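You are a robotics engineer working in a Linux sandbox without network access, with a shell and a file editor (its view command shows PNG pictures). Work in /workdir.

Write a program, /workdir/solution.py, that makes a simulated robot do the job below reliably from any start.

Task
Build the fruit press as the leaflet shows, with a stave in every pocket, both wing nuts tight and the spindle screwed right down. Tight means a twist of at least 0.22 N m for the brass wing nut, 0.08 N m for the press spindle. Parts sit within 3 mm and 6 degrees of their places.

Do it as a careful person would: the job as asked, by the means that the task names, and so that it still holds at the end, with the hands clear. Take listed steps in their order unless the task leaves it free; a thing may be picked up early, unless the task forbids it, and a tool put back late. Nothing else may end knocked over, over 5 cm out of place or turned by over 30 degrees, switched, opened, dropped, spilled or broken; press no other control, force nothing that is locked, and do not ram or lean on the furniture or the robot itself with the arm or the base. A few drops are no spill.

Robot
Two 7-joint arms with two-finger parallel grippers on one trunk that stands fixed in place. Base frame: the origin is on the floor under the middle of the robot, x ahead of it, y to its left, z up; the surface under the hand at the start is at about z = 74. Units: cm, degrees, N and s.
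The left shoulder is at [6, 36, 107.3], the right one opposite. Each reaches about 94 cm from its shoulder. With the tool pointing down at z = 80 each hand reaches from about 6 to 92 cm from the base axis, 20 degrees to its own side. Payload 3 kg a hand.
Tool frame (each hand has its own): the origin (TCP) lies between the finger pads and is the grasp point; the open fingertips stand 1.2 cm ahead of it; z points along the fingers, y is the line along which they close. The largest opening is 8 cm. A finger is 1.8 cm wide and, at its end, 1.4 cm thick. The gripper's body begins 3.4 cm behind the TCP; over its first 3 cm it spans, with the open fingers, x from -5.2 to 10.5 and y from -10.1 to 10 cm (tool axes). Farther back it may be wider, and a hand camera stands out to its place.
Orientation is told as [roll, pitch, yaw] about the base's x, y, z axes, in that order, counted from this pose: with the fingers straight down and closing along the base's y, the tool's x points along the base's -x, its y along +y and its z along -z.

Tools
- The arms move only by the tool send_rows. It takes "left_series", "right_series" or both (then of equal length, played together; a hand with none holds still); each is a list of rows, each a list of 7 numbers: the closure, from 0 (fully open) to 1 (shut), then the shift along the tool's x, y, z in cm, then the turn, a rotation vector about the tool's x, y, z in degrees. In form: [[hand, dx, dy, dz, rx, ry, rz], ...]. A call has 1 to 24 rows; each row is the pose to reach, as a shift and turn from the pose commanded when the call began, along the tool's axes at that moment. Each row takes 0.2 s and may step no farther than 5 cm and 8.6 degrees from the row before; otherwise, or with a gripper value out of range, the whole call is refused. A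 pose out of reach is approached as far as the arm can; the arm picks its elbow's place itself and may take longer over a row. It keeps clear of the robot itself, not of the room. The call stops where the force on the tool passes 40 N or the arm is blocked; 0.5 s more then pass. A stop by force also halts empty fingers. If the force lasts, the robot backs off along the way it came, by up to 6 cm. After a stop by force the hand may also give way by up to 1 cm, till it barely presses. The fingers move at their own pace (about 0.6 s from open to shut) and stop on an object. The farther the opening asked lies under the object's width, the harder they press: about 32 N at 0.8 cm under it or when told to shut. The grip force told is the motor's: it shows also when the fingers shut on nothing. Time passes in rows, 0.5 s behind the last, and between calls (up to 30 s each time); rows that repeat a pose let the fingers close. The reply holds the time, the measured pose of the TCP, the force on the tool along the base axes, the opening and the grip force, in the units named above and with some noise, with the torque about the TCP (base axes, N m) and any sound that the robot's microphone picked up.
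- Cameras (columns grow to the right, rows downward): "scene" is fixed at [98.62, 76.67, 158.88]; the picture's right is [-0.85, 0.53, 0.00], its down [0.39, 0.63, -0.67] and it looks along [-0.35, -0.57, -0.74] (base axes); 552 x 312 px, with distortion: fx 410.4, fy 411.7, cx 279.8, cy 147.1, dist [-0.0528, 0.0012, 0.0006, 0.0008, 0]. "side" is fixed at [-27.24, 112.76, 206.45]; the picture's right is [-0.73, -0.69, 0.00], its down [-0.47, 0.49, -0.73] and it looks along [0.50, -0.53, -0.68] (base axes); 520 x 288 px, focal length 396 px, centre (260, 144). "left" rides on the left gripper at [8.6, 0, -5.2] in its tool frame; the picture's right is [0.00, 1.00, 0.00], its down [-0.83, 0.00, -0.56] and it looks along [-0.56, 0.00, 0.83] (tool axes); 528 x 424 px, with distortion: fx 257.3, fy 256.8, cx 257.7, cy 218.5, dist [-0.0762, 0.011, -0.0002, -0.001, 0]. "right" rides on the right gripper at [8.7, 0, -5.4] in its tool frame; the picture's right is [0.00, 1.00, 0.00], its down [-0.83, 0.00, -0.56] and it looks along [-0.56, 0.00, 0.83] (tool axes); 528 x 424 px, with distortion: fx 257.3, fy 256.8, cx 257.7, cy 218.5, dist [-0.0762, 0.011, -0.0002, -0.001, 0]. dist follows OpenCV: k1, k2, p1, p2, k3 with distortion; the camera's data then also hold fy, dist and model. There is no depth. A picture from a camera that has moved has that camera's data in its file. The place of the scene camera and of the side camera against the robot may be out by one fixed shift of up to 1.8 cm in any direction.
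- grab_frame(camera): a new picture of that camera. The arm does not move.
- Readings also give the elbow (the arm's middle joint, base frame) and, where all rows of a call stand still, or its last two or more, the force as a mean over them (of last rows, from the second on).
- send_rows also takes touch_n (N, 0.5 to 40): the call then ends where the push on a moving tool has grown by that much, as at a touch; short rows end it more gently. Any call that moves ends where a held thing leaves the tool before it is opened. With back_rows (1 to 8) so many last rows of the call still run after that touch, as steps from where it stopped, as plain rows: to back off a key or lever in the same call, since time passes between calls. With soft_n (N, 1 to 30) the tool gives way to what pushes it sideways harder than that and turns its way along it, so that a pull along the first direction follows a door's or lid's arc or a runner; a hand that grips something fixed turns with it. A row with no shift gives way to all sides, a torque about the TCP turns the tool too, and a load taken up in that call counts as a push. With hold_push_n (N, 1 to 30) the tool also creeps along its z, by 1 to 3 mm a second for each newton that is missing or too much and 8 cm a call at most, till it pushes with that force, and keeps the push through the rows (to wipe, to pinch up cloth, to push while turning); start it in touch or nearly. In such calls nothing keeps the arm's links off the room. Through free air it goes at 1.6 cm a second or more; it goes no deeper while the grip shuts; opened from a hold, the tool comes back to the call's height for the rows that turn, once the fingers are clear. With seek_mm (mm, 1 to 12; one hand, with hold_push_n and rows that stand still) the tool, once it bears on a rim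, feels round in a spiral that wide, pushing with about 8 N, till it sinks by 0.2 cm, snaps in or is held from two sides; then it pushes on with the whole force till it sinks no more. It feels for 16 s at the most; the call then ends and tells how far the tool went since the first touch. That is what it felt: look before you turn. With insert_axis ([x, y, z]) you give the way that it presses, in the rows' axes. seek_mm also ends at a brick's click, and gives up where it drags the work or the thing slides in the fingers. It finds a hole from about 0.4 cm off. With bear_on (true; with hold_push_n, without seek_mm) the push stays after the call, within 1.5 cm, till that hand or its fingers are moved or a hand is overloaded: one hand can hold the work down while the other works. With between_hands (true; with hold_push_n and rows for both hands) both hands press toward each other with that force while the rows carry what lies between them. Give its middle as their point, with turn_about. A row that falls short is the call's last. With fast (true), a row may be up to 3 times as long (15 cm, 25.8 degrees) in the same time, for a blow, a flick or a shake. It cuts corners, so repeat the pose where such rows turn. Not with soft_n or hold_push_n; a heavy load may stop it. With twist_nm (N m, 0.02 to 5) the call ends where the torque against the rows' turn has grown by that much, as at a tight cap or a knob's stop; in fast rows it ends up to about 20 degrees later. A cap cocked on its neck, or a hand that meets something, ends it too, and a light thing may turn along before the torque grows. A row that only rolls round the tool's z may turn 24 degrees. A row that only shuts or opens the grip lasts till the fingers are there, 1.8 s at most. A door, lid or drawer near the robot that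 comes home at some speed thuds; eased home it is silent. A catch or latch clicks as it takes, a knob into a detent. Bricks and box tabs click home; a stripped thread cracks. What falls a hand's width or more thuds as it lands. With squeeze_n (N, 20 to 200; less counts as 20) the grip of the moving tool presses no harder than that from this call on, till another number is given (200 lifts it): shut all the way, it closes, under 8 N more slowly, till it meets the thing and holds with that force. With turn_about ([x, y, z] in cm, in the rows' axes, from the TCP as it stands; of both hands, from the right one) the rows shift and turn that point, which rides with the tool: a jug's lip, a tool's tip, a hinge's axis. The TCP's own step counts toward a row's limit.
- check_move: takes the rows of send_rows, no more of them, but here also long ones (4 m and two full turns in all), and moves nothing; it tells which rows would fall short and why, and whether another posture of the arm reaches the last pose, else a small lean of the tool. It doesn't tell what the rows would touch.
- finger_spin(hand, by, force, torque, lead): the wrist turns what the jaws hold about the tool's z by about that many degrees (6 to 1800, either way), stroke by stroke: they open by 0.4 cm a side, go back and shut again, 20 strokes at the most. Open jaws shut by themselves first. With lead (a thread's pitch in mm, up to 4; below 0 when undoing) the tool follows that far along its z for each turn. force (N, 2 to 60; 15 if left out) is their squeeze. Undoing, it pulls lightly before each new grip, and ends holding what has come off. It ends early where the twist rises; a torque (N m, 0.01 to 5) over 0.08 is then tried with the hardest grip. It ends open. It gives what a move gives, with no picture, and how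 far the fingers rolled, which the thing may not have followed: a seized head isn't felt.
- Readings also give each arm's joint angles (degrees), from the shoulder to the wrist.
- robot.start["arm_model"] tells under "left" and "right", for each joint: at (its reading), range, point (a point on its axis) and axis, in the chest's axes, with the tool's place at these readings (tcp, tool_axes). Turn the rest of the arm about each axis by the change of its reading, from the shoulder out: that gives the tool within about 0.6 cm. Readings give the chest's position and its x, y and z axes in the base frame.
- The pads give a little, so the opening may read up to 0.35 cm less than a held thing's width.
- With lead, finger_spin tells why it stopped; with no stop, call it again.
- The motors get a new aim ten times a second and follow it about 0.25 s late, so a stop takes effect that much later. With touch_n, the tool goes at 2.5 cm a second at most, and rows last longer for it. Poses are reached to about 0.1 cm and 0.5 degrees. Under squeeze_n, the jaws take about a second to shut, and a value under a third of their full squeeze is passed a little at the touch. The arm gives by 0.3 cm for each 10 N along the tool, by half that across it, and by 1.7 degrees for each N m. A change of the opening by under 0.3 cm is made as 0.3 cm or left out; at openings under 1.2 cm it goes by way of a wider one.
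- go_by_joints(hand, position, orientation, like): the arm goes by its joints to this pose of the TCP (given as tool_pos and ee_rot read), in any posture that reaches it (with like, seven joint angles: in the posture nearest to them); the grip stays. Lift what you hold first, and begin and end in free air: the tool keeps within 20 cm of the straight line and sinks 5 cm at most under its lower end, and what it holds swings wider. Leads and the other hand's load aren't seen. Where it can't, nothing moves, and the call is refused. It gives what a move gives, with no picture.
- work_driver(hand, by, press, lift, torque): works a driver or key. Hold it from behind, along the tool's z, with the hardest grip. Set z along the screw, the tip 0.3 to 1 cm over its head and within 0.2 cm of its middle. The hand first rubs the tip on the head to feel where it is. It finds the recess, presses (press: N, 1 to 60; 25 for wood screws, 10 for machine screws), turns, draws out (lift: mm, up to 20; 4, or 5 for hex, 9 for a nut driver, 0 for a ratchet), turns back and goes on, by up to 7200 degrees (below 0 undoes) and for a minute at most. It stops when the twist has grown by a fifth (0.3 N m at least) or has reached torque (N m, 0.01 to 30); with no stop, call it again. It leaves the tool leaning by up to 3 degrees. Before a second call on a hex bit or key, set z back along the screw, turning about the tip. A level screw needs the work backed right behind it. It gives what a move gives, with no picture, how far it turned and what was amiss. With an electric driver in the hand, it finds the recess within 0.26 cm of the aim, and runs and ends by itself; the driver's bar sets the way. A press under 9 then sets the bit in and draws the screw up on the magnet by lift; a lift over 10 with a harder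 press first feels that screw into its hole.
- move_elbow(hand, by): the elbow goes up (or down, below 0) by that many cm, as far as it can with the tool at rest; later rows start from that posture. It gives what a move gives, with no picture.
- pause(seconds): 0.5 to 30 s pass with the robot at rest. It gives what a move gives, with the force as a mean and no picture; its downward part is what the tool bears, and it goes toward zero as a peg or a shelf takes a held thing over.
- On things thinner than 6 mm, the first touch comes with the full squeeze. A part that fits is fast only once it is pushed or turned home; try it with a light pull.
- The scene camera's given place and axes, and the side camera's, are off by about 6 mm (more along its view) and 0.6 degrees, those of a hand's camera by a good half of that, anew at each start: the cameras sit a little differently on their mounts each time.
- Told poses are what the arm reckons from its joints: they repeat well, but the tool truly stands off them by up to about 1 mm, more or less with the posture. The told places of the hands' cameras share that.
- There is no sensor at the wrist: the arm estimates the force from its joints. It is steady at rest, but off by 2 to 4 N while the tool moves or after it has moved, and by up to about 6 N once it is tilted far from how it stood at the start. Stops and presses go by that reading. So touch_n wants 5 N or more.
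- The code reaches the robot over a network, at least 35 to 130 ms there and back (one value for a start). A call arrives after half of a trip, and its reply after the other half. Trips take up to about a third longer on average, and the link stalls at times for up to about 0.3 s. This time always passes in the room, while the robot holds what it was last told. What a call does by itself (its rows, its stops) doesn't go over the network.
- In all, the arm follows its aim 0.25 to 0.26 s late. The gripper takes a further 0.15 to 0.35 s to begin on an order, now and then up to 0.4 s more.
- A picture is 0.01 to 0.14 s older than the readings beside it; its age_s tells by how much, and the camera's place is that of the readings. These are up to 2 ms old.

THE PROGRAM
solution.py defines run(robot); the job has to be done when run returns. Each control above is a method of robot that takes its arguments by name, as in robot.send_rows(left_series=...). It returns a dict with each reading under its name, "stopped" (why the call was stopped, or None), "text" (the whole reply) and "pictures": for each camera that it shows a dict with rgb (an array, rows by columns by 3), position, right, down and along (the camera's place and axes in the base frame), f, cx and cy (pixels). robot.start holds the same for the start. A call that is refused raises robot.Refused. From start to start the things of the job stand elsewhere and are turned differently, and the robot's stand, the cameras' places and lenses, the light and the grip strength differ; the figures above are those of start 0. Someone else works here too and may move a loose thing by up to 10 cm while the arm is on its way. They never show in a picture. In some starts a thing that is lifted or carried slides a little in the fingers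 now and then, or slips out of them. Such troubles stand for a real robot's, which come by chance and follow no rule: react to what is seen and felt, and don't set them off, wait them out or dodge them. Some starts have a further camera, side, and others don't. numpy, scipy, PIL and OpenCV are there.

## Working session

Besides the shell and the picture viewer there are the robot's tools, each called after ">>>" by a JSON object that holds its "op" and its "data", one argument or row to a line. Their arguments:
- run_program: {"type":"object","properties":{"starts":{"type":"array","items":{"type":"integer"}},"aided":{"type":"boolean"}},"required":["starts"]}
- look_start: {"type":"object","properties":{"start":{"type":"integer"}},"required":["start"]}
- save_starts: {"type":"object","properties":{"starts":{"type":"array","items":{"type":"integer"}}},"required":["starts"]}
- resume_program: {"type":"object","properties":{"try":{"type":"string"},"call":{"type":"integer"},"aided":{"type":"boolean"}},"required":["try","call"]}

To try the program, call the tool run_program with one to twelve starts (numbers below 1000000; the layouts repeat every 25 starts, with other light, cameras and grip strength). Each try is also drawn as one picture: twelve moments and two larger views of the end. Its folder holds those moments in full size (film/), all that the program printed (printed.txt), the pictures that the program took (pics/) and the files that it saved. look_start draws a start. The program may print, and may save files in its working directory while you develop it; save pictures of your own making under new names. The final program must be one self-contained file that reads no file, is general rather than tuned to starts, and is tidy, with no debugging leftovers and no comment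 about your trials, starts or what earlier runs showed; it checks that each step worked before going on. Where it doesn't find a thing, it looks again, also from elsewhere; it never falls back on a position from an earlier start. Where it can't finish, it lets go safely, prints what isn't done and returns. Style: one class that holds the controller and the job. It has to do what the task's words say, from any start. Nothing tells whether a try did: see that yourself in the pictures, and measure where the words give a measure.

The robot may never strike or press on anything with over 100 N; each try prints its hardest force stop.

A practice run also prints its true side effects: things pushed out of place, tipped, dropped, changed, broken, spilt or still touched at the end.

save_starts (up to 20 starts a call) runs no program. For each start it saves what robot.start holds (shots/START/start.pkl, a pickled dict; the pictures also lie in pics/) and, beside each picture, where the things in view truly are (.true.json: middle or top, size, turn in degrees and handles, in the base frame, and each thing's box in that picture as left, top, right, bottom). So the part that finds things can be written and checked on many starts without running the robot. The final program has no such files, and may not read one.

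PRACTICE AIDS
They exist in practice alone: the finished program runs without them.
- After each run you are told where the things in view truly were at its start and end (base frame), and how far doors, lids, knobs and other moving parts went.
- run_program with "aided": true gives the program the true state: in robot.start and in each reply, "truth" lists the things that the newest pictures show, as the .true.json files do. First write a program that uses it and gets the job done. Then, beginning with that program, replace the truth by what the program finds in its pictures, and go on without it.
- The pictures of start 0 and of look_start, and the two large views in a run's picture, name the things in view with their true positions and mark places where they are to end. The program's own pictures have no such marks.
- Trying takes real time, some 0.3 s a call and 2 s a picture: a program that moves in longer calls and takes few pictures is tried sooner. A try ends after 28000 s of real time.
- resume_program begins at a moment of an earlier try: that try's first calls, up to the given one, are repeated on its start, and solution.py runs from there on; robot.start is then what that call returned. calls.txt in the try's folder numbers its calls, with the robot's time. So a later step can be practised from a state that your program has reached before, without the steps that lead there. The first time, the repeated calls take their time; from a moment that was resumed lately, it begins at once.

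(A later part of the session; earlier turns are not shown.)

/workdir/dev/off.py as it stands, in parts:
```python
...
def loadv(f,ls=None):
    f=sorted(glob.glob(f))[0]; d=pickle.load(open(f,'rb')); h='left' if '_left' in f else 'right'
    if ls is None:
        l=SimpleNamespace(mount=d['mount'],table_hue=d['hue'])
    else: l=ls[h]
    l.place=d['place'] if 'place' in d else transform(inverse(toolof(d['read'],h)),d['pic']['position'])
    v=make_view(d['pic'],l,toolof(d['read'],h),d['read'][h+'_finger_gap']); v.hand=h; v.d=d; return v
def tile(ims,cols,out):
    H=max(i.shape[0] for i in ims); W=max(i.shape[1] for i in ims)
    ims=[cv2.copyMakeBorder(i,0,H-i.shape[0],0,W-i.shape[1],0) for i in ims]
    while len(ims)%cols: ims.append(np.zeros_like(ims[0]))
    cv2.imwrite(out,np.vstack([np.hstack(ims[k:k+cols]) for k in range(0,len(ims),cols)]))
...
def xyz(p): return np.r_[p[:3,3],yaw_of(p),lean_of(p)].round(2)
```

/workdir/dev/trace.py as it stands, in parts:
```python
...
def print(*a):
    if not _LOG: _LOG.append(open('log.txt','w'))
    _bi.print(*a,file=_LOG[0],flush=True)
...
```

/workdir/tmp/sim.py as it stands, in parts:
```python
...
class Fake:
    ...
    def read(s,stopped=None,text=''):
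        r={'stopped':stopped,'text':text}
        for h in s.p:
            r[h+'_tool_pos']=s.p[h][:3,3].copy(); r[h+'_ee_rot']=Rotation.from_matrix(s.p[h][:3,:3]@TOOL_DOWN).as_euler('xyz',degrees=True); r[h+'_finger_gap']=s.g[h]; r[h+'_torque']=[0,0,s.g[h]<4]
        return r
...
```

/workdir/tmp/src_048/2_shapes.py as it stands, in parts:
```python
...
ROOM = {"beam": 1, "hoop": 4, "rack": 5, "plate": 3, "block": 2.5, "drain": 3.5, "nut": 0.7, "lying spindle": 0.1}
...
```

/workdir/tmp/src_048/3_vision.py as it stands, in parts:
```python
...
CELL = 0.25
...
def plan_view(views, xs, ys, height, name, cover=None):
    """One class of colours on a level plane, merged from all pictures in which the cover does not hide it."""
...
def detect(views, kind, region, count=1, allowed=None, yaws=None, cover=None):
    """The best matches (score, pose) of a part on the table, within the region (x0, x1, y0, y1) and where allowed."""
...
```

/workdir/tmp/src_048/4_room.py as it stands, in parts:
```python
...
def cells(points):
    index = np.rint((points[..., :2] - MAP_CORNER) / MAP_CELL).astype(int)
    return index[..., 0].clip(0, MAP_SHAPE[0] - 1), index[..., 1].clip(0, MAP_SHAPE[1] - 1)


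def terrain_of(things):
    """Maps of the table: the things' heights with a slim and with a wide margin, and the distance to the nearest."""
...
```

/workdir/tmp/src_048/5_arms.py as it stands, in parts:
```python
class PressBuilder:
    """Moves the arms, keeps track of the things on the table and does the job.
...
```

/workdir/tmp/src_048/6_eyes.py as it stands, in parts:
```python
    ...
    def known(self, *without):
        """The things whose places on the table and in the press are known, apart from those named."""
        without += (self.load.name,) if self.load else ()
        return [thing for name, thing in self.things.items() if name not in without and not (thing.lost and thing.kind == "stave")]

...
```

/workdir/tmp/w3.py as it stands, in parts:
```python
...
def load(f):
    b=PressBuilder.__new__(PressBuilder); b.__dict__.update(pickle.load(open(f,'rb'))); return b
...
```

>>> {"op": "run_program", "data": {
  "starts": [56,61,62,63,64,65,66,67,68,69,70,71],
  "aided": true
}}

```text
start 56: the program ran to its end; ended at 1424 s after 824 calls; force stops 0; side effects: none; picture: runs/048_start56/film.png
truly, at the start (base frame, cm): press pan middle [73.1, 3.0, 81.7], turned -173.0 degrees; drain plate middle [92.8, 23.5, 75.3], turned 108.0 degrees; beech stave middle [60.6, 43.3, 79.0], turned -99.0 degrees; beech stave middle [59.7, 38.0, 79.0], turned -99.0 degrees; beech stave middle [58.9, 32.6, 79.0], turned -99.0 degrees; beech stave middle [58.1, 27.3, 79.0], turned -99.0 degrees; beech stave middle [65.5, 42.6, 79.0], turned -99.0 degrees; beech stave middle [64.7, 37.2, 79.0], turned -99.0 degrees; beech stave middle [63.9, 31.9, 79.0], turned -99.0 degrees; beech stave middle [63.1, 26.5, 79.0], turned -99.0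 degrees; beech stave middle [70.4, 41.8, 79.0], turned -99.0 degrees; beech stave middle [69.6, 36.5, 79.0], turned -99.0 degrees; beech stave middle [68.8, 31.1, 79.0], turned -99.0 degrees; beech stave middle [68.0, 25.8, 79.0], turned -99.0 degrees; red hoop middle [88.0, -27.2, 74.8], turned 41.0 degrees; pressure plate middle [89.3, 48.9, 76.7], turned -32.0 degrees
truly, at the end (base frame, cm): press pan middle [64.8, 4.9, 81.7], turned 130.0 degrees; drain plate middle [63.9, 4.1, 78.3], turned -172.0 degrees; beech stave middle [61.6, 8.8, 81.5], turned -155.0 degrees; beech stave middle [64.3, 9.3, 81.5], turned -5.0 degrees; beech stave middle [66.9, 8.4, 81.5], turned -35.0 degrees; beech stave middle [68.7, 6.4, 81.5], turned -65.0 degrees; beech stave middle [69.1, 3.6, 81.5], turned -95.0 degrees; beech stave middle [68.2, 1.1, 81.5], turned -125.0 degrees; beech stave middle [66.2, -0.6, 81.5], turned -155.0 degrees; beech stave middle [63.5, -1.1, 81.5], turned -5.0 degrees; beech stave middle [61.0, -0.2, 81.5], turned -35.0 degrees; beech stave middle [59.2, 1.8, 81.5], turned -65.0 degrees; beech stave middle [58.7, 4.5, 81.5], turned -95.0 degrees; beech stave middle [59.6, 7.1, 81.5], turned -125.0 degrees; red hoop middle [63.9, 4.2, 85.4], turned 132.0 degrees; pressure plate middle [63.9, 4.0, 82.3], turned -83.0 degrees
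Trouble: the drain slipped out of the fingers.
The press is built.

start 61: the program ran to its end; ended at 1434 s after 848 calls; force stops 0; side effects: none; picture: runs/048_start61/film.png
truly, at the start (base frame, cm): press pan middle [79.6, 11.2, 81.7], turned 2.0 degrees; drain plate middle [92.3, 34.9, 75.3], turned -69.0 degrees; beech stave middle [64.7, 44.2, 79.0], turned -82.0 degrees; beech stave middle [65.5, 38.8, 79.0], turned -82.0 degrees; beech stave middle [66.2, 33.5, 79.0], turned -82.0 degrees; beech stave middle [66.9, 28.1, 79.0], turned -82.0 degrees; beech stave middle [69.7, 44.8, 79.0], turned -82.0 degrees; beech stave middle [70.4, 39.5, 79.0], turned -82.0 degrees; beech stave middle [71.1, 34.1, 79.0], turned -82.0 degrees; beech stave middle [71.9, 28.8, 79.0], turned -82.0 degrees; beech stave middle [74.7, 45.5, 79.0], turned -82.0 degrees; beech stave middle [75.4, 40.2, 79.0], turned -82.0 degrees; beech stave middle [76.1, 34.8, 79.0], turned -82.0 degrees; beech stave middle [76.8, 29.5, 79.0], turned -82.0 degrees; red hoop middle [91.2, -16.2, 74.8], turned -120.0 degrees; pressure plate middle [91.5, 60.5, 76.7], turned 133.0 degrees
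truly, at the end (base frame, cm): press pan middle [67.9, 5.7, 81.7], turned -52.0 degrees; drain plate middle [68.8, 6.5, 78.3], turned -119.0 degrees; beech stave middle [70.9, 1.7, 81.5], turned -157.0 degrees; beech stave middle [68.2, 1.3, 81.5], turned -8.0 degrees; beech stave middle [65.7, 2.3, 81.5], turned -37.0 degrees; beech stave middle [64.0, 4.4, 81.5], turned -67.0 degrees; beech stave middle [63.6, 7.2, 81.5], turned -97.0 degrees; beech stave middle [64.6, 9.6, 81.5], turned -127.0 degrees; beech stave middle [66.8, 11.3, 81.5], turned -157.0 degrees; beech stave middle [69.5, 11.7, 81.5], turned -7.0 degrees; beech stave middle [72.0, 10.6, 81.5], turned -37.0 degrees; beech stave middle [73.6, 8.5, 81.5], turned -67.0 degrees; beech stave middle [74.0, 5.8, 81.5], turned -97.0 degrees; beech stave middle [73.0, 3.3, 81.5], turned -127.0 degrees; red hoop middle [68.9, 6.6, 85.4], turned -52.0 degrees; pressure plate middle [68.8, 6.5, 82.3], turned 82.0 degrees
Trouble: the drain slipped out of the fingers.
The press is built.

start 62: the program ran to its end; ended at 1578 s after 936 calls; force stops 0; side effects: none; picture: runs/048_start62/film.png
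truly, at the start (base frame, cm): press pan middle [72.3, 15.6, 81.7], turned 92.0 degrees; drain plate middle [89.1, 27.4, 75.3], turned 89.0 degrees; beech stave middle [60.3, 52.1, 79.0], turned -77.0 degrees; beech stave middle [61.5, 46.9, 79.0], turned -77.0 degrees; beech stave middle [62.7, 41.6, 79.0], turned -77.0 degrees; beech stave middle [63.8, 36.3, 79.0], turned -77.0 degrees; beech stave middle [65.1, 53.3, 79.0], turned -77.0 degrees; beech stave middle [66.3, 48.0, 79.0], turned -77.0 degrees; beech stave middle [67.5, 42.7, 79.0], turned -77.0 degrees; beech stave middle [68.7, 37.5, 79.0], turned -77.0 degrees; beech stave middle [70.0, 54.4, 79.0], turned -77.0 degrees; beech stave middle [71.2, 49.1, 79.0], turned -77.0 degrees; beech stave middle [72.4, 43.8, 79.0], turned -77.0 degrees; beech stave middle [73.6, 38.6, 79.0], turned -77.0 degrees; red hoop middle [80.6, -11.8, 74.8], turned 146.0 degrees; pressure plate middle [90.3, 49.9, 76.7], turned 36.0 degrees
truly, at the end (base frame, cm): press pan middle [64.3, 13.2, 81.7], turned 132.0 degrees; drain plate middle [63.5, 12.5, 78.3], turned 55.0 degrees; beech stave middle [61.1, 17.1, 81.5], turned -154.0 degrees; beech stave middle [63.7, 17.7, 81.5], turned -3.0 degrees; beech stave middle [66.3, 16.8, 81.5], turned -33.0 degrees; beech stave middle [68.1, 14.8, 81.5], turned -63.0 degrees; beech stave middle [68.7, 12.2, 81.5], turned -94.0 degrees; beech stave middle [67.8, 9.5, 81.5], turned -123.0 degrees; beech stave middle [65.8, 7.8, 81.5], turned -153.0 degrees; beech stave middle [63.1, 7.2, 81.5], turned -3.0 degrees; beech stave middle [60.6, 8.1, 81.5], turned -33.0 degrees; beech stave middle [58.8, 10.1, 81.5], turned -63.0 degrees; beech stave middle [58.2, 12.8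, 81.5], turned -93.0 degrees; beech stave middle [59.1, 15.3, 81.5], turned -124.0 degrees; red hoop middle [63.5, 12.4, 85.4], turned 131.0 degrees; pressure plate middle [63.5, 12.4, 82.3], turned -41.0 degrees
Trouble: the drain is not where it was seen.
Trouble: the first nut slipped out of the fingers.
Trouble: the second nut slipped out of the fingers.
The press is built.

start 63: the program ran to its end; ended at 1323 s after 805 calls; force stops 0; side effects: none; picture: runs/048_start63/film.png
truly, at the start (base frame, cm): press pan middle [65.4, 3.1, 81.7], turned 67.0 degrees; drain plate middle [86.2, -6.1, 75.3], turned 101.0 degrees; beech stave middle [62.0, 43.8, 79.0], turned -80.0 degrees; beech stave middle [63.0, 38.5, 79.0], turned -80.0 degrees; beech stave middle [63.9, 33.1, 79.0], turned -80.0 degrees; beech stave middle [64.9, 27.8, 79.0], turned -80.0 degrees; beech stave middle [66.9, 44.7, 79.0], turned -80.0 degrees; beech stave middle [67.9, 39.3, 79.0], turned -80.0 degrees; beech stave middle [68.8, 34.0, 79.0], turned -80.0 degrees; beech stave middle [69.8, 28.7, 79.0], turned -80.0 degrees; beech stave middle [71.9, 45.5, 79.0], turned -80.0 degrees; beech stave middle [72.8, 40.2, 79.0], turned -80.0 degrees; beech stave middle [73.8, 34.9, 79.0], turned -80.0 degrees; beech stave middle [74.7, 29.6, 79.0], turned -80.0 degrees; red hoop middle [83.4, -25.4, 74.8], turned 57.0 degrees; pressure plate middle [94.1, 38.0, 76.7], turned -101.0 degrees
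truly, at the end (base frame, cm): press pan middle [59.7, 1.6, 81.7], turned 67.0 degrees; drain plate middle [58.6, 2.1, 78.3], turned -177.0 degrees; beech stave middle [61.8, 6.3, 81.5], turned -38.0 degrees; beech stave middle [63.4, 4.0, 81.5], turned -68.0 degrees; beech stave middle [63.8, 1.4, 81.5], turned -98.0 degrees; beech stave middle [62.7, -1.1, 81.5], turned -128.0 degrees; beech stave middle [60.5, -2.8, 81.5], turned -158.0 degrees; beech stave middle [57.8, -3.1, 81.5], turned -9.0 degrees; beech stave middle [55.3, -2.0, 81.5], turned -38.0 degrees; beech stave middle [53.7, 0.1, 81.5], turned -68.0 degrees; beech stave middle [53.4, 2.8, 81.5], turned -98.0 degrees; beech stave middle [54.4, 5.4, 81.5], turned -128.0 degrees; beech stave middle [56.6, 7.0, 81.5], turned -158.0 degrees; beech stave middle [59.3, 7.3, 81.5], turned -8.0 degrees; red hoop middle [58.6, 2.1, 85.4], turned 67.0 degrees; pressure plate middle [58.6, 2.2, 82.3], turned -108.0 degrees
The press is built.

start 64: the program ran to its end; ended at 1283 s after 805 calls; force stops 0; side effects: none; picture: runs/048_start64/film.png
truly, at the start (base frame, cm): press pan middle [83.4, 5.1, 81.7], turned -100.0 degrees; drain plate middle [82.6, 31.9, 75.3], turned 42.0 degrees; beech stave middle [59.6, 44.8, 79.0], turned -96.0 degrees; beech stave middle [59.1, 39.5, 79.0], turned -96.0 degrees; beech stave middle [58.6, 34.1, 79.0], turned -96.0 degrees; beech stave middle [58.0, 28.7, 79.0], turned -96.0 degrees; beech stave middle [64.6, 44.3, 79.0], turned -96.0 degrees; beech stave middle [64.1, 39.0, 79.0], turned -96.0 degrees; beech stave middle [63.6, 33.6, 79.0], turned -96.0 degrees; beech stave middle [63.0, 28.2, 79.0], turned -96.0 degrees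; beech stave middle [69.6, 43.9, 79.0], turned -96.0 degrees; beech stave middle [69.1, 38.5, 79.0], turned -96.0 degrees; beech stave middle [68.5, 33.1, 79.0], turned -96.0 degrees; beech stave middle [68.0, 27.7, 79.0], turned -96.0 degrees; red hoop middle [83.5, -19.2, 74.8], turned 80.0 degrees; pressure plate middle [90.0, 46.7, 76.7], turned -56.0 degrees
truly, at the end (base frame, cm): press pan middle [64.9, 9.7, 81.7], turned -53.0 degrees; drain plate middle [66.0, 10.4, 78.3], turned 4.0 degrees; beech stave middle [67.8, 5.6, 81.5], turned -158.0 degrees; beech stave middle [65.1, 5.3, 81.5], turned -9.0 degrees; beech stave middle [62.7, 6.4, 81.5], turned -38.0 degrees; beech stave middle [61.0, 8.5, 81.5], turned -68.0 degrees; beech stave middle [60.7, 11.2, 81.5], turned -98.0 degrees; beech stave middle [61.8, 13.7, 81.5], turned -129.0 degrees; beech stave middle [63.9, 15.3, 81.5], turned 22.0 degrees; beech stave middle [66.7, 15.6, 81.5], turned -8.0 degrees; beech stave middle [69.1, 14.6, 81.5], turned -38.0 degrees; beech stave middle [70.8, 12.4, 81.5], turned -68.0 degrees; beech stave middle [71.0, 9.7, 81.5], turned -99.0 degrees; beech stave middle [70.0, 7.2, 81.5], turned -128.0 degrees; red hoop middle [66.0, 10.6, 85.4], turned 127.0 degrees; pressure plate middle [65.9, 10.4, 82.3], turned -111.0 degrees
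The press is built.

start 65: the program ran to its end; ended at 1292 s after 792 calls; force stops 0; side effects: none; picture: runs/048_start65/film.png
truly, at the start (base frame, cm): press pan middle [67.3, 8.0, 81.7], turned -19.0 degrees; drain plate middle [81.1, 27.9, 75.3], turned 109.0 degrees; beech stave middle [55.2, 43.4, 79.0], turned -80.0 degrees; beech stave middle [56.2, 38.1, 79.0], turned -80.0 degrees; beech stave middle [57.1, 32.8, 79.0], turned -80.0 degrees; beech stave middle [58.1, 27.5, 79.0], turned -80.0 degrees; beech stave middle [60.1, 44.3, 79.0], turned -80.0 degrees; beech stave middle [61.1, 39.0, 79.0], turned -80.0 degrees; beech stave middle [62.1, 33.7, 79.0], turned -80.0 degrees; beech stave middle [63.0, 28.4, 79.0], turned -80.0 degrees; beech stave middle [65.1, 45.2, 79.0], turned -80.0 degrees; beech stave middle [66.0, 39.9, 79.0], turned -80.0 degrees; beech stave middle [67.0, 34.6, 79.0], turned -80.0 degrees; beech stave middle [67.9, 29.3, 79.0], turned -80.0 degrees; red hoop middle [82.6, -26.5, 74.8], turned 100.0 degrees; pressure plate middle [82.3, 43.4, 76.7], turned -51.0 degrees
truly, at the end (base frame, cm): press pan middle [63.3, 6.4, 81.7], turned -42.0 degrees; drain plate middle [64.2, 7.3, 78.3], turned 82.0 degrees; beech stave middle [67.0, 2.9, 81.5], turned -147.0 degrees; beech stave middle [64.4, 2.1, 81.5], turned 3.0 degrees; beech stave middle [61.7, 2.6, 81.5], turned -27.0 degrees; beech stave middle [59.7, 4.5, 81.5], turned -57.0 degrees; beech stave middle [58.9, 7.1, 81.5], turned -87.0 degrees; beech stave middle [59.5, 9.8, 81.5], turned -117.0 degrees; beech stave middle [61.3, 11.8, 81.5], turned -147.0 degrees; beech stave middle [63.9, 12.6, 81.5], turned 2.0 degrees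; beech stave middle [66.5, 11.9, 81.5], turned -27.0 degrees; beech stave middle [68.6, 10.1, 81.5], turned -57.0 degrees; beech stave middle [69.4, 7.6, 81.5], turned -87.0 degrees; beech stave middle [68.8, 4.9, 81.5], turned -117.0 degrees; red hoop middle [64.1, 7.4, 85.4], turned 138.0 degrees; pressure plate middle [64.2, 7.3, 82.3], turned -95.0 degrees
Trouble: the first nut slipped out of the fingers.
Trouble: the second nut slipped out of the fingers.
The press is built.

start 66: the program ran to its end; ended at 1267 s after 751 calls; force stops 0; side effects: none; picture: runs/048_start66/film.png
truly, at the start (base frame, cm): press pan middle [63.9, -3.7, 81.7], turned 122.0 degrees; drain plate middle [85.9, 3.7, 75.3], turned -42.0 degrees; beech stave middle [62.4, 35.1, 79.0], turned -89.0 degrees; beech stave middle [62.5, 29.7, 79.0], turned -89.0 degrees; beech stave middle [62.6, 24.3, 79.0], turned -89.0 degrees; beech stave middle [62.7, 18.9, 79.0], turned -89.0 degrees; beech stave middle [67.4, 35.2, 79.0], turned -89.0 degrees; beech stave middle [67.5, 29.8, 79.0], turned -89.0 degrees; beech stave middle [67.6, 24.4, 79.0], turned -89.0 degrees; beech stave middle [67.7, 19.0, 79.0], turned -89.0 degrees; beech stave middle [72.4, 35.3, 79.0], turned -89.0 degrees; beech stave middle [72.5, 29.9, 79.0], turned -89.0 degrees; beech stave middle [72.6, 24.5, 79.0], turned -89.0 degrees; beech stave middle [72.7, 19.1, 79.0], turned -89.0 degrees; red hoop middle [79.5, -32.9, 74.8], turned -79.0 degrees; pressure plate middle [85.2, 28.1, 76.7], turned 49.0 degrees
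truly, at the end (base frame, cm): press pan middle [63.9, -3.8, 81.7], turned 122.0 degrees; drain plate middle [62.9, -4.4, 78.3], turned -115.0 degrees; beech stave middle [61.4, 0.6, 81.5], turned -163.0 degrees; beech stave middle [64.1, 0.7, 81.5], turned -13.0 degrees; beech stave middle [66.5, -0.5, 81.5], turned -43.0 degrees; beech stave middle [67.9, -2.8, 81.5], turned -73.0 degrees; beech stave middle [68.0, -5.5, 81.5], turned -103.0 degrees; beech stave middle [66.8, -8.0, 81.5], turned -132.0 degrees; beech stave middle [64.4, -9.5, 81.5], turned -163.0 degrees; beech stave middle [61.7, -9.5, 81.5], turned -13.0 degrees; beech stave middle [59.3, -8.2, 81.5], turned -43.0 degrees; beech stave middle [57.9, -6.0, 81.5], turned -72.0 degrees; beech stave middle [57.8, -3.2, 81.5], turned -103.0 degrees; beech stave middle [59.1, -0.8, 81.5], turned -133.0 degrees; red hoop middle [62.9, -4.4, 85.4], turned 122.0 degrees; pressure plate middle [62.9, -4.3, 82.3], turned -24.0 degrees
Trouble: the first nut slipped out of the fingers.
Trouble: the second nut slipped out of the fingers.
The press is built.

start 67: the program ran to its end; ended at 1414 s after 841 calls; force stops 0; side effects: none; picture: runs/048_start67/film.png
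truly, at the start (base frame, cm): press pan middle [74.6, 12.9, 81.7], turned 172.0 degrees; drain plate middle [83.5, 32.6, 75.3], turned 130.0 degrees; beech stave middle [54.6, 49.1, 79.0], turned -94.0 degrees; beech stave middle [54.2, 43.7, 79.0], turned -94.0 degrees; beech stave middle [53.8, 38.3, 79.0], turned -94.0 degrees; beech stave middle [53.3, 32.9, 79.0], turned -94.0 degrees; beech stave middle [59.6, 48.7, 79.0], turned -94.0 degrees; beech stave middle [59.2, 43.3, 79.0], turned -94.0 degrees; beech stave middle [58.7, 37.9, 79.0], turned -94.0 degrees; beech stave middle [58.3, 32.6, 79.0], turned -94.0 degrees; beech stave middle [64.6, 48.3, 79.0], turned -94.0 degrees; beech stave middle [64.2, 42.9, 79.0], turned -94.0 degrees; beech stave middle [63.7, 37.5, 79.0], turned -94.0 degrees; beech stave middle [63.3, 32.2, 79.0], turned -94.0 degrees; red hoop middle [74.9, -14.6, 74.8], turned -53.0 degrees; pressure plate middle [80.9, 46.5, 76.7], turned -76.0 degrees
truly, at the end (base frame, cm): press pan middle [67.9, 8.9, 81.7], turned 128.0 degrees; drain plate middle [67.0, 8.1, 78.3], turned 92.0 degrees; beech stave middle [64.9, 13.0, 81.5], turned 23.0 degrees; beech stave middle [67.7, 13.3, 81.5], turned -7.0 degrees; beech stave middle [70.2, 12.3, 81.5], turned -37.0 degrees; beech stave middle [71.8, 10.2, 81.5], turned -67.0 degrees; beech stave middle [72.2, 7.5, 81.5], turned -97.0 degrees; beech stave middle [71.2, 5.0, 81.5], turned -127.0 degrees; beech stave middle [69.1, 3.3, 81.5], turned -157.0 degrees; beech stave middle [66.3, 3.0, 81.5], turned -8.0 degrees; beech stave middle [63.9, 4.0, 81.5], turned -37.0 degrees; beech stave middle [62.2, 6.1, 81.5], turned -67.0 degrees; beech stave middle [61.8, 8.8, 81.5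], turned -97.0 degrees; beech stave middle [62.8, 11.4, 81.5], turned -127.0 degrees; red hoop middle [66.9, 8.1, 85.4], turned 128.0 degrees; pressure plate middle [66.9, 8.2, 82.3], turned -142.0 degrees
Trouble: the drain is not where it was seen.
The press is built.

start 68: the program ran to its end; ended at 1471 s after 890 calls; force stops 0; side effects: none; picture: runs/048_start68/film.png
truly, at the start (base frame, cm): press pan middle [68.0, -4.0, 81.7], turned 67.0 degrees; drain plate middle [83.8, 18.4, 75.3], turned 91.0 degrees; beech stave middle [59.5, 37.6, 79.0], turned -84.0 degrees; beech stave middle [60.0, 32.2, 79.0], turned -84.0 degrees; beech stave middle [60.6, 26.8, 79.0], turned -84.0 degrees; beech stave middle [61.2, 21.4, 79.0], turned -84.0 degrees; beech stave middle [64.5, 38.1, 79.0], turned -84.0 degrees; beech stave middle [65.0, 32.7, 79.0], turned -84.0 degrees; beech stave middle [65.6, 27.3, 79.0], turned -84.0 degrees; beech stave middle [66.1, 22.0, 79.0], turned -84.0 degrees; beech stave middle [69.4, 38.6, 79.0], turned -84.0 degrees; beech stave middle [70.0, 33.2, 79.0], turned -84.0 degrees; beech stave middle [70.5, 27.8, 79.0], turned -84.0 degrees; beech stave middle [71.1, 22.5, 79.0], turned -84.0 degrees; red hoop middle [84.7, -30.1, 74.8], turned -173.0 degrees; pressure plate middle [88.4, 35.9, 76.7], turned -3.0 degrees
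truly, at the end (base frame, cm): press pan middle [64.6, -3.0, 81.7], turned 80.0 degrees; drain plate middle [63.5, -2.8, 78.3], turned 66.0 degrees; beech stave middle [65.7, 1.9, 81.5], turned -25.0 degrees; beech stave middle [67.7, 0.2, 81.5], turned -55.0 degrees; beech stave middle [68.7, -2.4, 81.5], turned -85.0 degrees; beech stave middle [68.2, -5.0, 81.5], turned -115.0 degrees; beech stave middle [66.5, -7.1, 81.5], turned -146.0 degrees; beech stave middle [63.9, -8.0, 81.5], turned 5.0 degrees; beech stave middle [61.3, -7.6, 81.5], turned -25.0 degrees; beech stave middle [59.1, -5.8, 81.5], turned -55.0 degrees; beech stave middle [58.2, -3.3, 81.5], turned -85.0 degrees; beech stave middle [58.6, -0.6, 81.5], turned -115.0 degrees; beech stave middle [60.4, 1.5, 81.5], turned -145.0 degrees; beech stave middle [63.0, 2.4, 81.5], turned 5.0 degrees; red hoop middle [63.4, -2.8, 85.4], turned 80.0 degrees; pressure plate middle [63.5, -2.9, 82.3], turned -39.0 degrees
Trouble: the spindle slipped out of the fingers.
Trouble: the fingers missed the hoop.
Trouble: the plate slipped out of the fingers.
The press is built.

start 69: the program ran to its end; ended at 1296 s after 767 calls; force stops 0; side effects: none; picture: runs/048_start69/film.png
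truly, at the start (base frame, cm): press pan middle [77.2, 8.5, 81.7], turned 1.0 degrees; drain plate middle [79.1, 26.4, 75.3], turned 113.0 degrees; beech stave middle [55.1, 40.0, 79.0], turned -94.0 degrees; beech stave middle [54.7, 34.7, 79.0], turned -94.0 degrees; beech stave middle [54.3, 29.3, 79.0], turned -94.0 degrees; beech stave middle [53.9, 23.9, 79.0], turned -94.0 degrees; beech stave middle [60.0, 39.7, 79.0], turned -94.0 degrees; beech stave middle [59.7, 34.3, 79.0], turned -94.0 degrees; beech stave middle [59.3, 28.9, 79.0], turned -94.0 degrees; beech stave middle [58.9, 23.5, 79.0], turned -94.0 degrees; beech stave middle [65.0, 39.3, 79.0], turned -94.0 degrees; beech stave middle [64.6, 33.9, 79.0], turned -94.0 degrees; beech stave middle [64.3, 28.6, 79.0], turned -94.0 degrees; beech stave middle [63.9, 23.2, 79.0], turned -94.0 degrees; red hoop middle [90.8, -29.4, 74.8], turned 92.0 degrees; pressure plate middle [74.1, 45.1, 76.7], turned 99.0 degrees
truly, at the end (base frame, cm): press pan middle [62.3, 4.8, 81.7], turned -34.0 degrees; drain plate middle [62.9, 5.8, 78.3], turned 109.0 degrees; beech stave middle [66.4, 1.8, 81.5], turned -139.0 degrees; beech stave middle [63.9, 0.7, 81.5], turned 11.0 degrees; beech stave middle [61.3, 0.8, 81.5], turned -19.0 degrees; beech stave middle [59.0, 2.3, 81.5], turned -49.0 degrees; beech stave middle [57.8, 4.8, 81.5], turned -79.0 degrees; beech stave middle [58.0, 7.5, 81.5], turned -109.0 degrees; beech stave middle [59.5, 9.7, 81.5], turned -139.0 degrees; beech stave middle [62.0, 10.9, 81.5], turned 11.0 degrees; beech stave middle [64.6, 10.7, 81.5], turned -19.0 degrees; beech stave middle [66.9, 9.2, 81.5], turned -49.0 degrees; beech stave middle [68.1, 6.8, 81.5],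 turned -79.0 degrees; beech stave middle [67.9, 4.1, 81.5], turned -109.0 degrees; red hoop middle [63.0, 5.8, 85.4], turned 146.0 degrees; pressure plate middle [63.0, 5.6, 82.3], turned 49.0 degrees
Trouble: the beam is not where it was seen.
The press is built.

start 70: the program ran to its end; ended at 1368 s after 836 calls; force stops 0; side effects: none; picture: runs/048_start70/film.png
truly, at the start (base frame, cm): press pan middle [68.8, 6.8, 81.7], turned 63.0 degrees; drain plate middle [90.0, 14.8, 75.3], turned 16.0 degrees; beech stave middle [59.8, 44.6, 79.0], turned -90.0 degrees; beech stave middle [59.8, 39.2, 79.0], turned -90.0 degrees; beech stave middle [59.8, 33.8, 79.0], turned -90.0 degrees; beech stave middle [59.7, 28.4, 79.0], turned -90.0 degrees; beech stave middle [64.8, 44.6, 79.0], turned -90.0 degrees; beech stave middle [64.8, 39.2, 79.0], turned -90.0 degrees; beech stave middle [64.8, 33.8, 79.0], turned -90.0 degrees; beech stave middle [64.7, 28.4, 79.0], turned -90.0 degrees; beech stave middle [69.8, 44.6, 79.0], turned -90.0 degrees; beech stave middle [69.8, 39.2, 79.0], turned -90.0 degrees; beech stave middle [69.8, 33.8, 79.0], turned -90.0 degrees; beech stave middle [69.7, 28.4, 79.0], turned -90.0 degrees; red hoop middle [83.3, -19.8, 74.8], turned -109.0 degrees; pressure plate middle [92.0, 30.5, 76.7], turned -50.0 degrees
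truly, at the end (base frame, cm): press pan middle [65.4, 6.5, 81.7], turned 119.0 degrees; drain plate middle [64.4, 5.9, 78.3], turned -16.0 degrees; beech stave middle [63.2, 11.0, 81.5], turned 14.0 degrees; beech stave middle [65.9, 10.9, 81.5], turned -17.0 degrees; beech stave middle [68.2, 9.5, 81.5], turned -46.0 degrees; beech stave middle [69.5, 7.1, 81.5], turned -76.0 degrees; beech stave middle [69.4, 4.4, 81.5], turned -106.0 degrees; beech stave middle [68.0, 2.1, 81.5], turned -137.0 degrees; beech stave middle [65.7, 0.8, 81.5], turned 14.0 degrees; beech stave middle [62.9, 0.9, 81.5], turned -17.0 degrees; beech stave middle [60.6, 2.3, 81.5], turned -46.0 degrees; beech stave middle [59.3, 4.6, 81.5], turned -76.0 degrees; beech stave middle [59.3, 7.4, 81.5], turned -106.0 degrees; beech stave middle [60.8, 9.7, 81.5], turned -136.0 degrees; red hoop middle [64.5, 5.9, 85.4], turned -61.0 degrees; pressure plate middle [64.3, 5.9, 82.3], turned -97.0 degrees
The press is built.

start 71: the program ran to its end; ended at 1054 s after 660 calls; force stops 0; side effects: none; picture: runs/048_start71/film.png
truly, at the start (base frame, cm): press pan middle [76.1, -4.4, 81.7], turned -127.0 degrees; drain plate middle [79.0, 21.5, 75.3], turned -173.0 degrees; beech stave middle [58.2, 33.6, 79.0], turned -83.0 degrees; beech stave middle [58.9, 28.3, 79.0], turned -83.0 degrees; beech stave middle [59.5, 22.9, 79.0], turned -83.0 degrees; beech stave middle [60.2, 17.5, 79.0], turned -83.0 degrees; beech stave middle [63.2, 34.2, 79.0], turned -83.0 degrees; beech stave middle [63.9, 28.9, 79.0], turned -83.0 degrees; beech stave middle [64.5, 23.5, 79.0], turned -83.0 degrees; beech stave middle [65.2, 18.1, 79.0], turned -83.0 degrees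; beech stave middle [68.2, 34.8, 79.0], turned -83.0 degrees; beech stave middle [68.8, 29.5, 79.0], turned -83.0 degrees; beech stave middle [69.5, 24.1, 79.0], turned -83.0 degrees; beech stave middle [70.1, 18.7, 79.0], turned -83.0 degrees; red hoop middle [84.2, -33.7, 74.8], turned -109.0 degrees; pressure plate middle [81.9, 32.7, 76.7], turned 91.0 degrees
truly, at the end (base frame, cm): press pan middle [62.5, -3.3, 81.7], turned -97.0 degrees; drain plate middle [63.7, -3.5, 78.3], turned -90.0 degrees; beech stave middle [61.7, -8.3, 81.5], turned -22.0 degrees; beech stave middle [59.6, -6.7, 81.5], turned -52.0 degrees; beech stave middle [58.5, -4.2, 81.5], turned -82.0 degrees; beech stave middle [58.8, -1.5, 81.5], turned -112.0 degrees; beech stave middle [60.4, 0.7, 81.5], turned -141.0 degrees; beech stave middle [62.9, 1.8, 81.5], turned 9.0 degrees; beech stave middle [65.6, 1.5, 81.5], turned -22.0 degrees; beech stave middle [67.8, -0.2, 81.5], turned -52.0 degrees; beech stave middle [68.9, -2.7, 81.5], turned -81.0 degrees; beech stave middle [68.5, -5.4, 81.5], turned -112.0 degrees; beech stave middle [66.9, -7.6, 81.5], turned -142.0 degrees; beech stave middle [64.4, -8.6, 81.5], turned -172.0 degrees; red hoop middle [63.8, -3.4, 85.4], turned 83.0 degrees; pressure plate middle [63.7, -3.4, 82.3], turned 82.0 degrees
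Trouble: the plate is not where it was seen.
Trouble: the beam slipped out of the fingers.
Trouble: the spindle is boxed in.
Trouble: the spindle is boxed in.
Trouble: the spindle is boxed in.
Trouble: the spindle is boxed in.
Trouble: the spindle is boxed in.
Trouble: the spindle is boxed in.
Trouble: the spindle is boxed in.
Trouble: the spindle is boxed in.
Trouble: the spindle is boxed in.
Not done: spindle.
```

```bash
cd /workdir; grep -v "fit share\|roll \|grip " runs/048_start71/log.txt | grep -n "=====\|Trouble\|took\|DRAG" | cut -c1-170 | grep -v "stave" | head -50
```

```text
1:===== survey () c 0 t 0.0 v 0
3:===== prepare_pan () c 36 t 56.7 v 11
10:===== lay_out () c 129 t 210.8 v 35
12:===== fit_part ('drain',) c 129 t 210.8 v 35
14:  took drain cost 2.0 at [79.01 21.51 74.    0.    0.  ] c143 t233.6 l [  79.06   21.52   79.11 -150.      0.1 ] F[0.7, 1.8, -1.1] M[-0.27, 0.02, -0.18] gap 3.51
129:===== fit_part ('hoop',) c 396 t 570.7 v 74
131:  took hoop cost 2.0 at [  84.17  -33.64   74.   -198.82    0.  ] c407 t591.6 r [  76.95  -31.19   78.58 -198.8     0.22] F[-1.4, 0.5, -1.8] M[-0.03, -0.01, 0.09] gap
138:===== fit_part ('plate',) c 418 t 609.3 v 77
139:Trouble: the plate is not where it was seen.
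141:  took plate cost 1.9 at [75.   36.65 74.    0.    0.  ] c440 t643.7 l [ 74.94  36.64  81.83 -45.     0.1 ] F[1.0, 0.9, -1.3] M[-0.27, 0.11, 0.04] gap 2.34
148:===== fit_part ('beam',) c 451 t 663.1 v 84
150:  took beam cost 3.1 at [  83.68  -58.99   74.   -267.92    0.  ] c461 t681.0 r [  83.7   -59.08   78.73 -268.     31.9 ] F[-0.8, -0.2, 0.3] M[0.07, -0.01, 0.11] gap 
152:Trouble: the beam slipped out of the fingers.
154:  took beam cost 3.1 at [  83.74  -59.12   74.   -268.01    0.  ] c482 t712.3 r [  83.65  -59.15   78.55 -268.09   32.  ] F[-0.3, -0.9, -5.1] M[-0.02, 0.17, 0.23] gap
161:===== fasten ('first nut',) c 495 t 729.8 v 91
163:  took first nut cost 1.7 at [ 70.45 -49.14  74.    12.78   0.  ] c504 t742.5 r [ 70.44 -49.1   78.43  12.8    0.  ] F[-1.4, 0.1, -1.0] M[-0.1, -0.13, 0.07] gap 1.6
171:===== fasten ('second nut',) c 576 t 890.3 v 93
173:  took second nut cost 1.6 at [ 69.15 -38.53  74.    33.01   0.  ] c586 t905.1 r [  69.11  -38.58   79.1  -236.9     0.32] F[-1.7, 0.7, -1.3] M[-0.09, -0.15, 0.09] ga
181:===== fasten ('spindle',) c 659 t 1043.8 v 95
182:  DRAG spindle at [ 97.27 -11.89  75.19  -2.95  90.  ] NONE
183:Trouble: the spindle is boxed in.
184:  DRAG spindle at [ 97.27 -11.89  75.19  -2.95  90.  ] NONE
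185:Trouble: the spindle is boxed in.
186:  DRAG spindle at [ 97.27 -11.89  75.19  -2.95  90.  ] NONE
187:Trouble: the spindle is boxed in.
188:  DRAG spindle at [ 97.27 -11.89  75.19  -2.95  90.  ] NONE
189:Trouble: the spindle is boxed in.
190:  DRAG spindle at [ 97.27 -11.89  75.19  -2.95  90.  ] NONE
191:Trouble: the spindle is boxed in.
192:  DRAG spindle at [ 97.27 -11.89  75.19  -2.95  90.  ] NONE
193:Trouble: the spindle is boxed in.
194:  DRAG spindle at [ 97.27 -11.89  75.19  -2.95  90.  ] NONE
195:Trouble: the spindle is boxed in.
196:  DRAG spindle at [ 97.27 -11.89  75.19  -2.95  90.  ] NONE
197:Trouble: the spindle is boxed in.
198:  DRAG spindle at [ 97.27 -11.89  75.19  -2.95  90.  ] NONE
199:Trouble: the spindle is boxed in.
201:===== withdraw () c 659 t 1043.8 v 95
```

View /workdir/runs/048_start71/film.png

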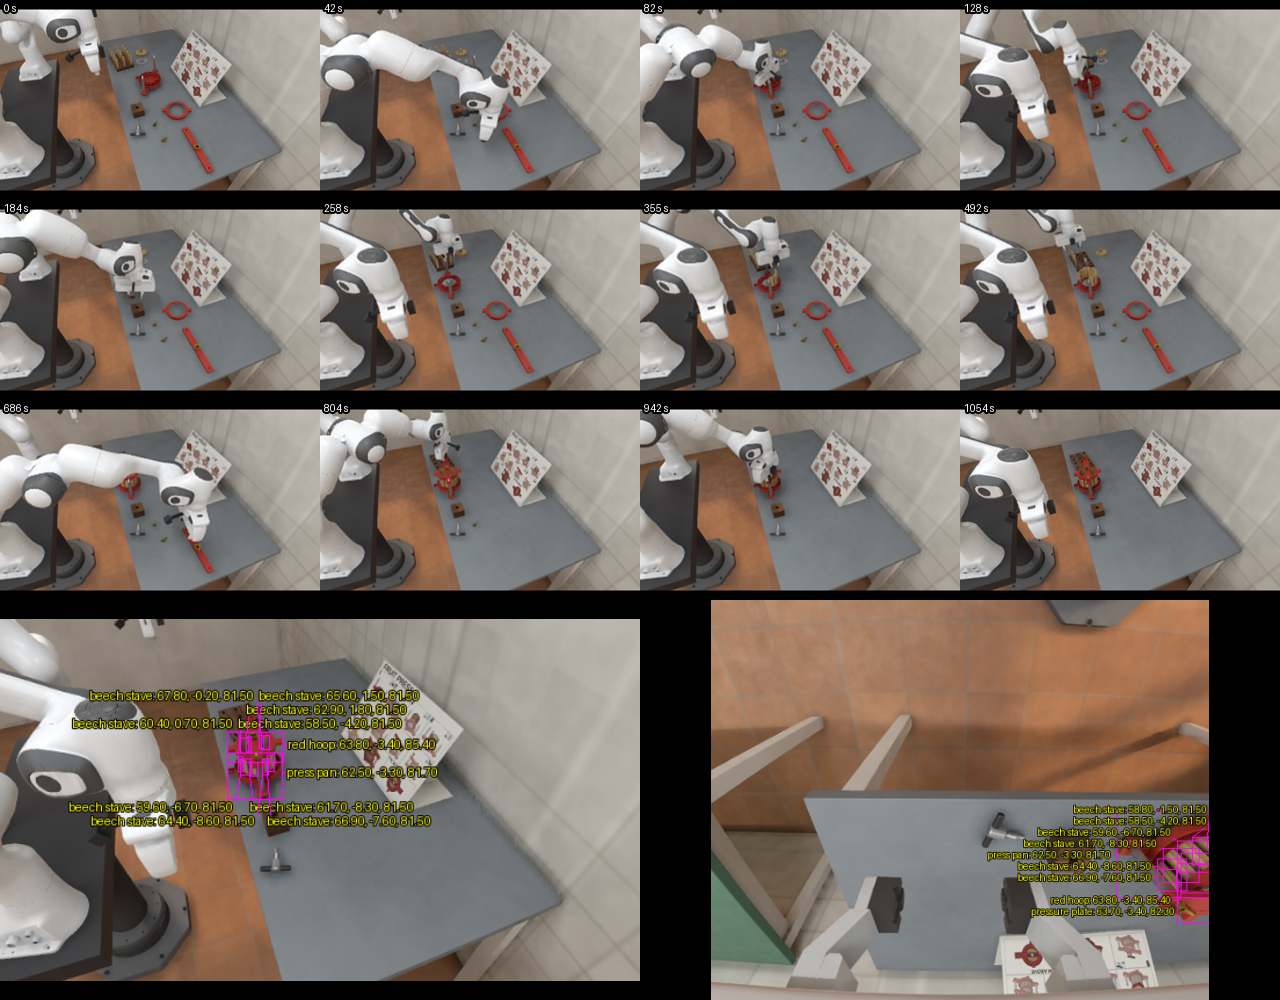

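```bash
cd /workdir && awk '/===== lay_out/{exit} {print}' runs/048_start71/log.txt | cut -c1-130 | grep -v "pan \|^     v[12][0-9] " | awk 'NR<45 || /v3[0-9]/' | head -110; cat > tmp/w8.py <<'E'
exec(open('/workdir/dev/off.py').read())
R='runs/048_start71/'
for s in ('survey','prepare_pan'):
    b=PressBuilder.__new__(PressBuilder); b.__dict__.update(pickle.load(open(R+f'state_{s}.pkl','rb')))
    print(s,b.front,{n:xyz(b.things[n].pose) for n in ('spindle','block','leaflet','first nut')})
E
python3 tmp/w8.py
```

```text
===== survey () c 0 t 0.0 v 0
     v4 fit share 0.77 moved [-0.06  0.48  0.  ] [ 0.    0.   -2.49] 
     v4 fit share 0.77 moved [ 1.44 -0.77  0.  ] [0.   0.   1.51] 
     v4 fit share 0.77 moved [0.44 0.72 0.  ] [0.  0.  1.5] 
     v7 fit share 0.22 moved [-0.08  0.05  0.  ] [ 0.  0. -0.] 
     v7 fit share 0.32 moved [-0.35 -0.17  0.  ] [  0.     0.   -18.78] 
     v7 fit share 0.75 moved [ 0.45 -0.96  0.  ] [ 0.    0.   11.46] 
     v8 fit share 0.12 moved [-0.32  0.19  0.  ] [0.   0.   1.87] 
     v8 fit share 0.83 moved [ 0.64 -0.32  0.  ] [ 0.    0.   -6.05] 
     v8 fit share 0.83 moved [ 0.64 -0.32  0.  ] [ 0.    0.   -6.04] 
     v9 fit share 0.40 moved [ 0.14 -0.01 -0.01] [ 3.78 10.18  0.73] 
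     v9 fit share 0.42 moved [ 0.12 -0.06 -0.01] [ 4.64 11.58  0.3 ] 
     v9 fit share 0.31 moved [ 0.31 -0.55 -0.01] [ 8.39 20.57 -7.56] 
     v9 fit share 0.41 moved [ 0.13 -0.04 -0.  ] [1.1  3.37 0.51] 
     v9 fit share 0.39 moved [0.13 0.02 0.  ] [0.78 2.2  1.57] 
     v9 fit share 0.41 moved [ 0.27 -0.47 -0.  ] [ 4.7  11.67 -8.72] 
     v9 fit share 0.36 moved [0.13 0.   0.  ] [-0.45 -0.16  1.06] 
     v9 fit share 0.45 moved [ 0.11 -0.03  0.  ] [2.92 7.61 1.25] 
     v9 fit share 0.39 moved [ 0.28 -0.48 -0.  ] [ 1.43  3.76 -8.61] 
== STATE survey after call 36
    lower left 0.00 err [ 0.02 -0.01] [ 0.14 -0.28 -0.34] c46 t70.9 r [  77.11   -4.85   78.65 -262.1     0.32] F[-2.9, 1.0, -0.5]
     v31 fit share 0.81 moved [-0.25  0.04  0.  ] [0.   0.   1.63] 
     v31 fit share 0.81 moved [-0.25  0.04  0.  ] [0.   0.   1.64] 
     v31 fit share 0.82 moved [-0.25  0.04  0.  ] [0.   0.   1.63] 
     v33 fit share 0.84 moved [-0.26  0.03  0.  ] [0.  0.  1.4] 
     v33 fit share 0.82 moved [-0.26  0.03  0.  ] [0.   0.   1.45] 
     v33 fit share 0.83 moved [-0.26  0.03  0.  ] [0.   0.   1.38] 
     v35 fit share 0.30 moved [ 0.04 -0.19  0.03] [ 0.44  1.71 -3.88] 
     v35 fit share 0.35 moved [ 0.06 -0.19  0.02] [ 0.21  1.96 -5.04] 
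     v35 fit share 0.47 moved [-0.29  0.13 -0.06] [ 4.39 19.69 10.54] 
     v35 fit share 0.23 moved [ 0.1  -0.15  0.05] [-0.03 -0.38 -2.48] 
     v35 fit share 0.31 moved [ 0.05 -0.23  0.02] [ 0.33  1.27 -4.81] 
     v35 fit share 0.42 moved [-0.3   0.15 -0.  ] [ 7.88 28.3   8.06] 
     v35 fit share 0.28 moved [ 0.05 -0.18  0.01] [-0.62 -3.58 -4.13] 
     v35 fit share 0.26 moved [-0.51 -0.01  0.02] [ 0.87  1.51 -6.43] 
     v35 fit share 0.43 moved [-0.58 -0.01  0.07] [ 9.05 32.24 -4.48] 
survey 53.25 {'spindle': array([ 98.51, -12.15,  75.19, -13.32,  90.  ]), 'block': array([ 63.25, -27.  ,  74.  ,   0.  ,   0.  ]), 'leaflet': array([ 97.19, -14.5 ,  74.  ,   2.  ,   0.  ]), 'first nut': array([ 70.7 , -49.21,  74.  ,  11.46,   0.  ])}
prepare_pan 53.25 {'spindle': array([ 97.27, -11.89,  75.19,  -2.95,  90.  ]), 'block': array([ 63.01, -27.01,  74.  ,  -0.14,   0.  ]), 'leaflet': array([ 97.19, -14.5 ,  74.  ,   2.  ,   0.  ]), 'first nut': array([ 70.45, -49.17,  74.  ,  13.09,   0.  ])}
```

```bash
cd /workdir && sed -n 233,280p src/2_shapes.py; cat > tmp/w8.py <<'E'
exec(open('/workdir/dev/off.py').read())
R='runs/048_start71/'
b=PressBuilder.__new__(PressBuilder); b.__dict__.update(pickle.load(open(R+f'state_survey.pkl','rb')))
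for l in b.lens.values(): l.mount=np.zeros(6)
V=[loadv(R+f'v{k:03d}*',b.lens) for k in range(1,7)]
reg=(b.front-1,103,-72,68)
others=[t for t in b.known('spindle')]; dist=terrain_of(others).distance
for pat in ('lying spindle','standing spindle'):
    print(pat,[(round(s,2),xyz(p)) for s,p in detect(V,pat,reg,4,lambda at:dist[cells(at)]>=ROOM.get(pat,0))])
xs,ys=np.arange(45,110,CELL),np.arange(-70,10,CELL)
ims=[cv2.resize(cv2.cvtColor((plan_view(V,xs,ys,h,c)*255).astype(np.uint8),cv2.COLOR_GRAY2BGR),None,fx=1.5,fy=1.5) for h,c in ((1.2,'black'),(1.2,'steel'))]
ims+=[loadv(R+f'v{k:03d}*').rgb[:,:,::-1].astype(np.uint8) for k in (5,9)]
tile(ims,2,'tmp/a.png')
E
python3 tmp/w8.py
```

```text
    handle = (ax > 1.4) & (ax < 3.8) & (ay < 0.55)
    if kind == "lying spindle":
        return [(1.4, "black", handle, (ax < 0.9) & (y > -0.5) & (y < 2) | (ax > 1.9) & (ax < 3.8) & (y > 1.4) & (y < 2.6)),
                (1.4, "steel", (ax < 0.9) & (y > -0.5) & (y < 2) | (ax < 0.5) & (y > 2) & (y < 6.3),
                 (ax > 1.8) & (ax < 3) & (y > -0.5) & (y < 6.3))]
    if kind == "standing spindle":
        return [(SPINDLE_TOP, "black", handle, (r < 1) | (ax < 3.8) & (ay > 1.5) & (ay < 2.5)),
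                (SPINDLE_TOP, "steel", r < 1.1, (r > 1.7) & (r < 2.7))]
    raise KeyError(kind)


ROOM = {"beam": 1, "hoop": 4, "rack": 5, "plate": 3, "block": 2.5, "drain": 3.5, "nut": 0.7, "lying spindle": 0.1}
COLOURS = {"drain": "steel", "stave": "wood", "hoop": "red", "plate": "yellow", "beam": "red", "nut": "yellow", "spindle": "steel"}
SYMMETRY = {"pan": 360, "hoop": 180, "beam": 180, "plate": 0, "drain": 0, "nut": 180, "block": 90, "rack": 180,
            "lying spindle": 360, "standing spindle": 180}


def box_points(low, high, spacing=0.18):
    grid = np.stack(np.meshgrid(*[np.linspace(a, b, math.ceil((b - a) / spacing) + 1) for a, b in zip(low, high)]), -1).reshape(-1, 3)
    return grid[(np.isclose(grid, low) | np.isclose(grid, high)).any(1)]


def tube_points(inner, outer, bottom, top, x=0.0, spacing=0.18):
    def ring(radius, z):
        angles = np.linspace(0, 2 * np.pi, math.ceil(2 * np.pi * radius / spacing) + 2)
        return np.c_[x + radius * np.cos(angles), radius * np.sin(angles), np.full(len(angles), z)]
    return np.vstack([ring(r, z) for r in np.linspace(inner, outer, math.ceil((outer - inner) / spacing) + 1) for z in (bottom, top)]
                     + [ring(outer, z) for z in np.arange(bottom, top, spacing)])


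SOLIDS = {name: np.vstack(pieces) for name, pieces in {
    "pan": [tube_points(4.45, 7.6, 0, PAN_RIM), tube_points(0, 4.45, 0, PAN_FLOOR), box_points((-1, 7, 2), (1, 10.1, 4)),
            box_points((-12.8, -1.9, 0), (12.8, 1.9, 2.6))]
    + [tube_points(0, r, 2.6, top, x) for x in (POST, -POST) for r, top in ((0.9, POST_SHOULDER), (0.4, POST_TIP))],
    "drain": [tube_points(0, 4.35, 0, 0.4), tube_points(0, 1.8, 0, DRAIN_TOP)],
    "plate": [tube_points(0, 4.55, 0, 1.4), tube_points(0, 1.2, 0, PLATE_TOP)],
    "hoop": [tube_points(4.85, 6.4, 0, HOOP_TOP)] + [box_points((x - 1, -1, 0), (x + 1, 1, HOOP_TOP)) for x in (7.35, -7.35)],
    "beam": [box_points((-12.5, -1.6, 0), (12.5, 1.6, BEAM_TOP)), tube_points(0, 1.5, 0, BUSH_TOP)],
    "nut": [tube_points(0, 0.87, 0, NUT_TOP), box_points((-1.72, -0.2, 0.5), (1.72, 0.2, 2.05))],
    "block": [box_points((-3.2, -3.2, 0), (3.2, 3.2, BLOCK_TOP))],
    "rack": [box_points((-10.4, -6.6, 0), (10.4, 6.6, RACK_TOP))],
    "stave": [box_points((-1.1, -0.45, 0), (1.1, 0.45, STAVE))],
    "spindle": [tube_points(0, 0.62, 0, HUB_BOTTOM), tube_points(0, HUB_RADIUS, HUB_BOTTOM, SPINDLE_TOP),
                box_points((-3.9, -0.6, HANDLE - 0.6), (3.9, 0.6, HANDLE + 0.6))],
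    "leaflet": [np.array([(x, y, min(1.8 * x, 28)) for x in np.arange(0, 18, 0.18) for y in np.arange(-21.5, 21.5, 0.18)])],
}.items()}

lying spindle [(0.53, array([  59.5,  -40.5,   74. , -202.5,    0. ])), (0.42, array([  96.75,  -12.25,   74.  , -165.  ,    0.  ])), (0.42, array([ 97.  , -18.25,  74.  ,  -7.5 ,   0.  ])), (0.41, array([ 96.75, -15.25,  74.  ,  -7.5 ,   0.  ]))]
standing spindle [(0.32, array([101.75, -14.75,  74.  ,  90.  ,   0.  ])), (0.32, array([92.25, 10.75, 74.  , 52.5 ,  0.  ])), (0.31, array([80.75, 33.25, 74.  , 75.  ,  0.  ])), (0.31, array([102.75,  -9.5 ,  74.  ,  67.5 ,   0.  ]))]
```

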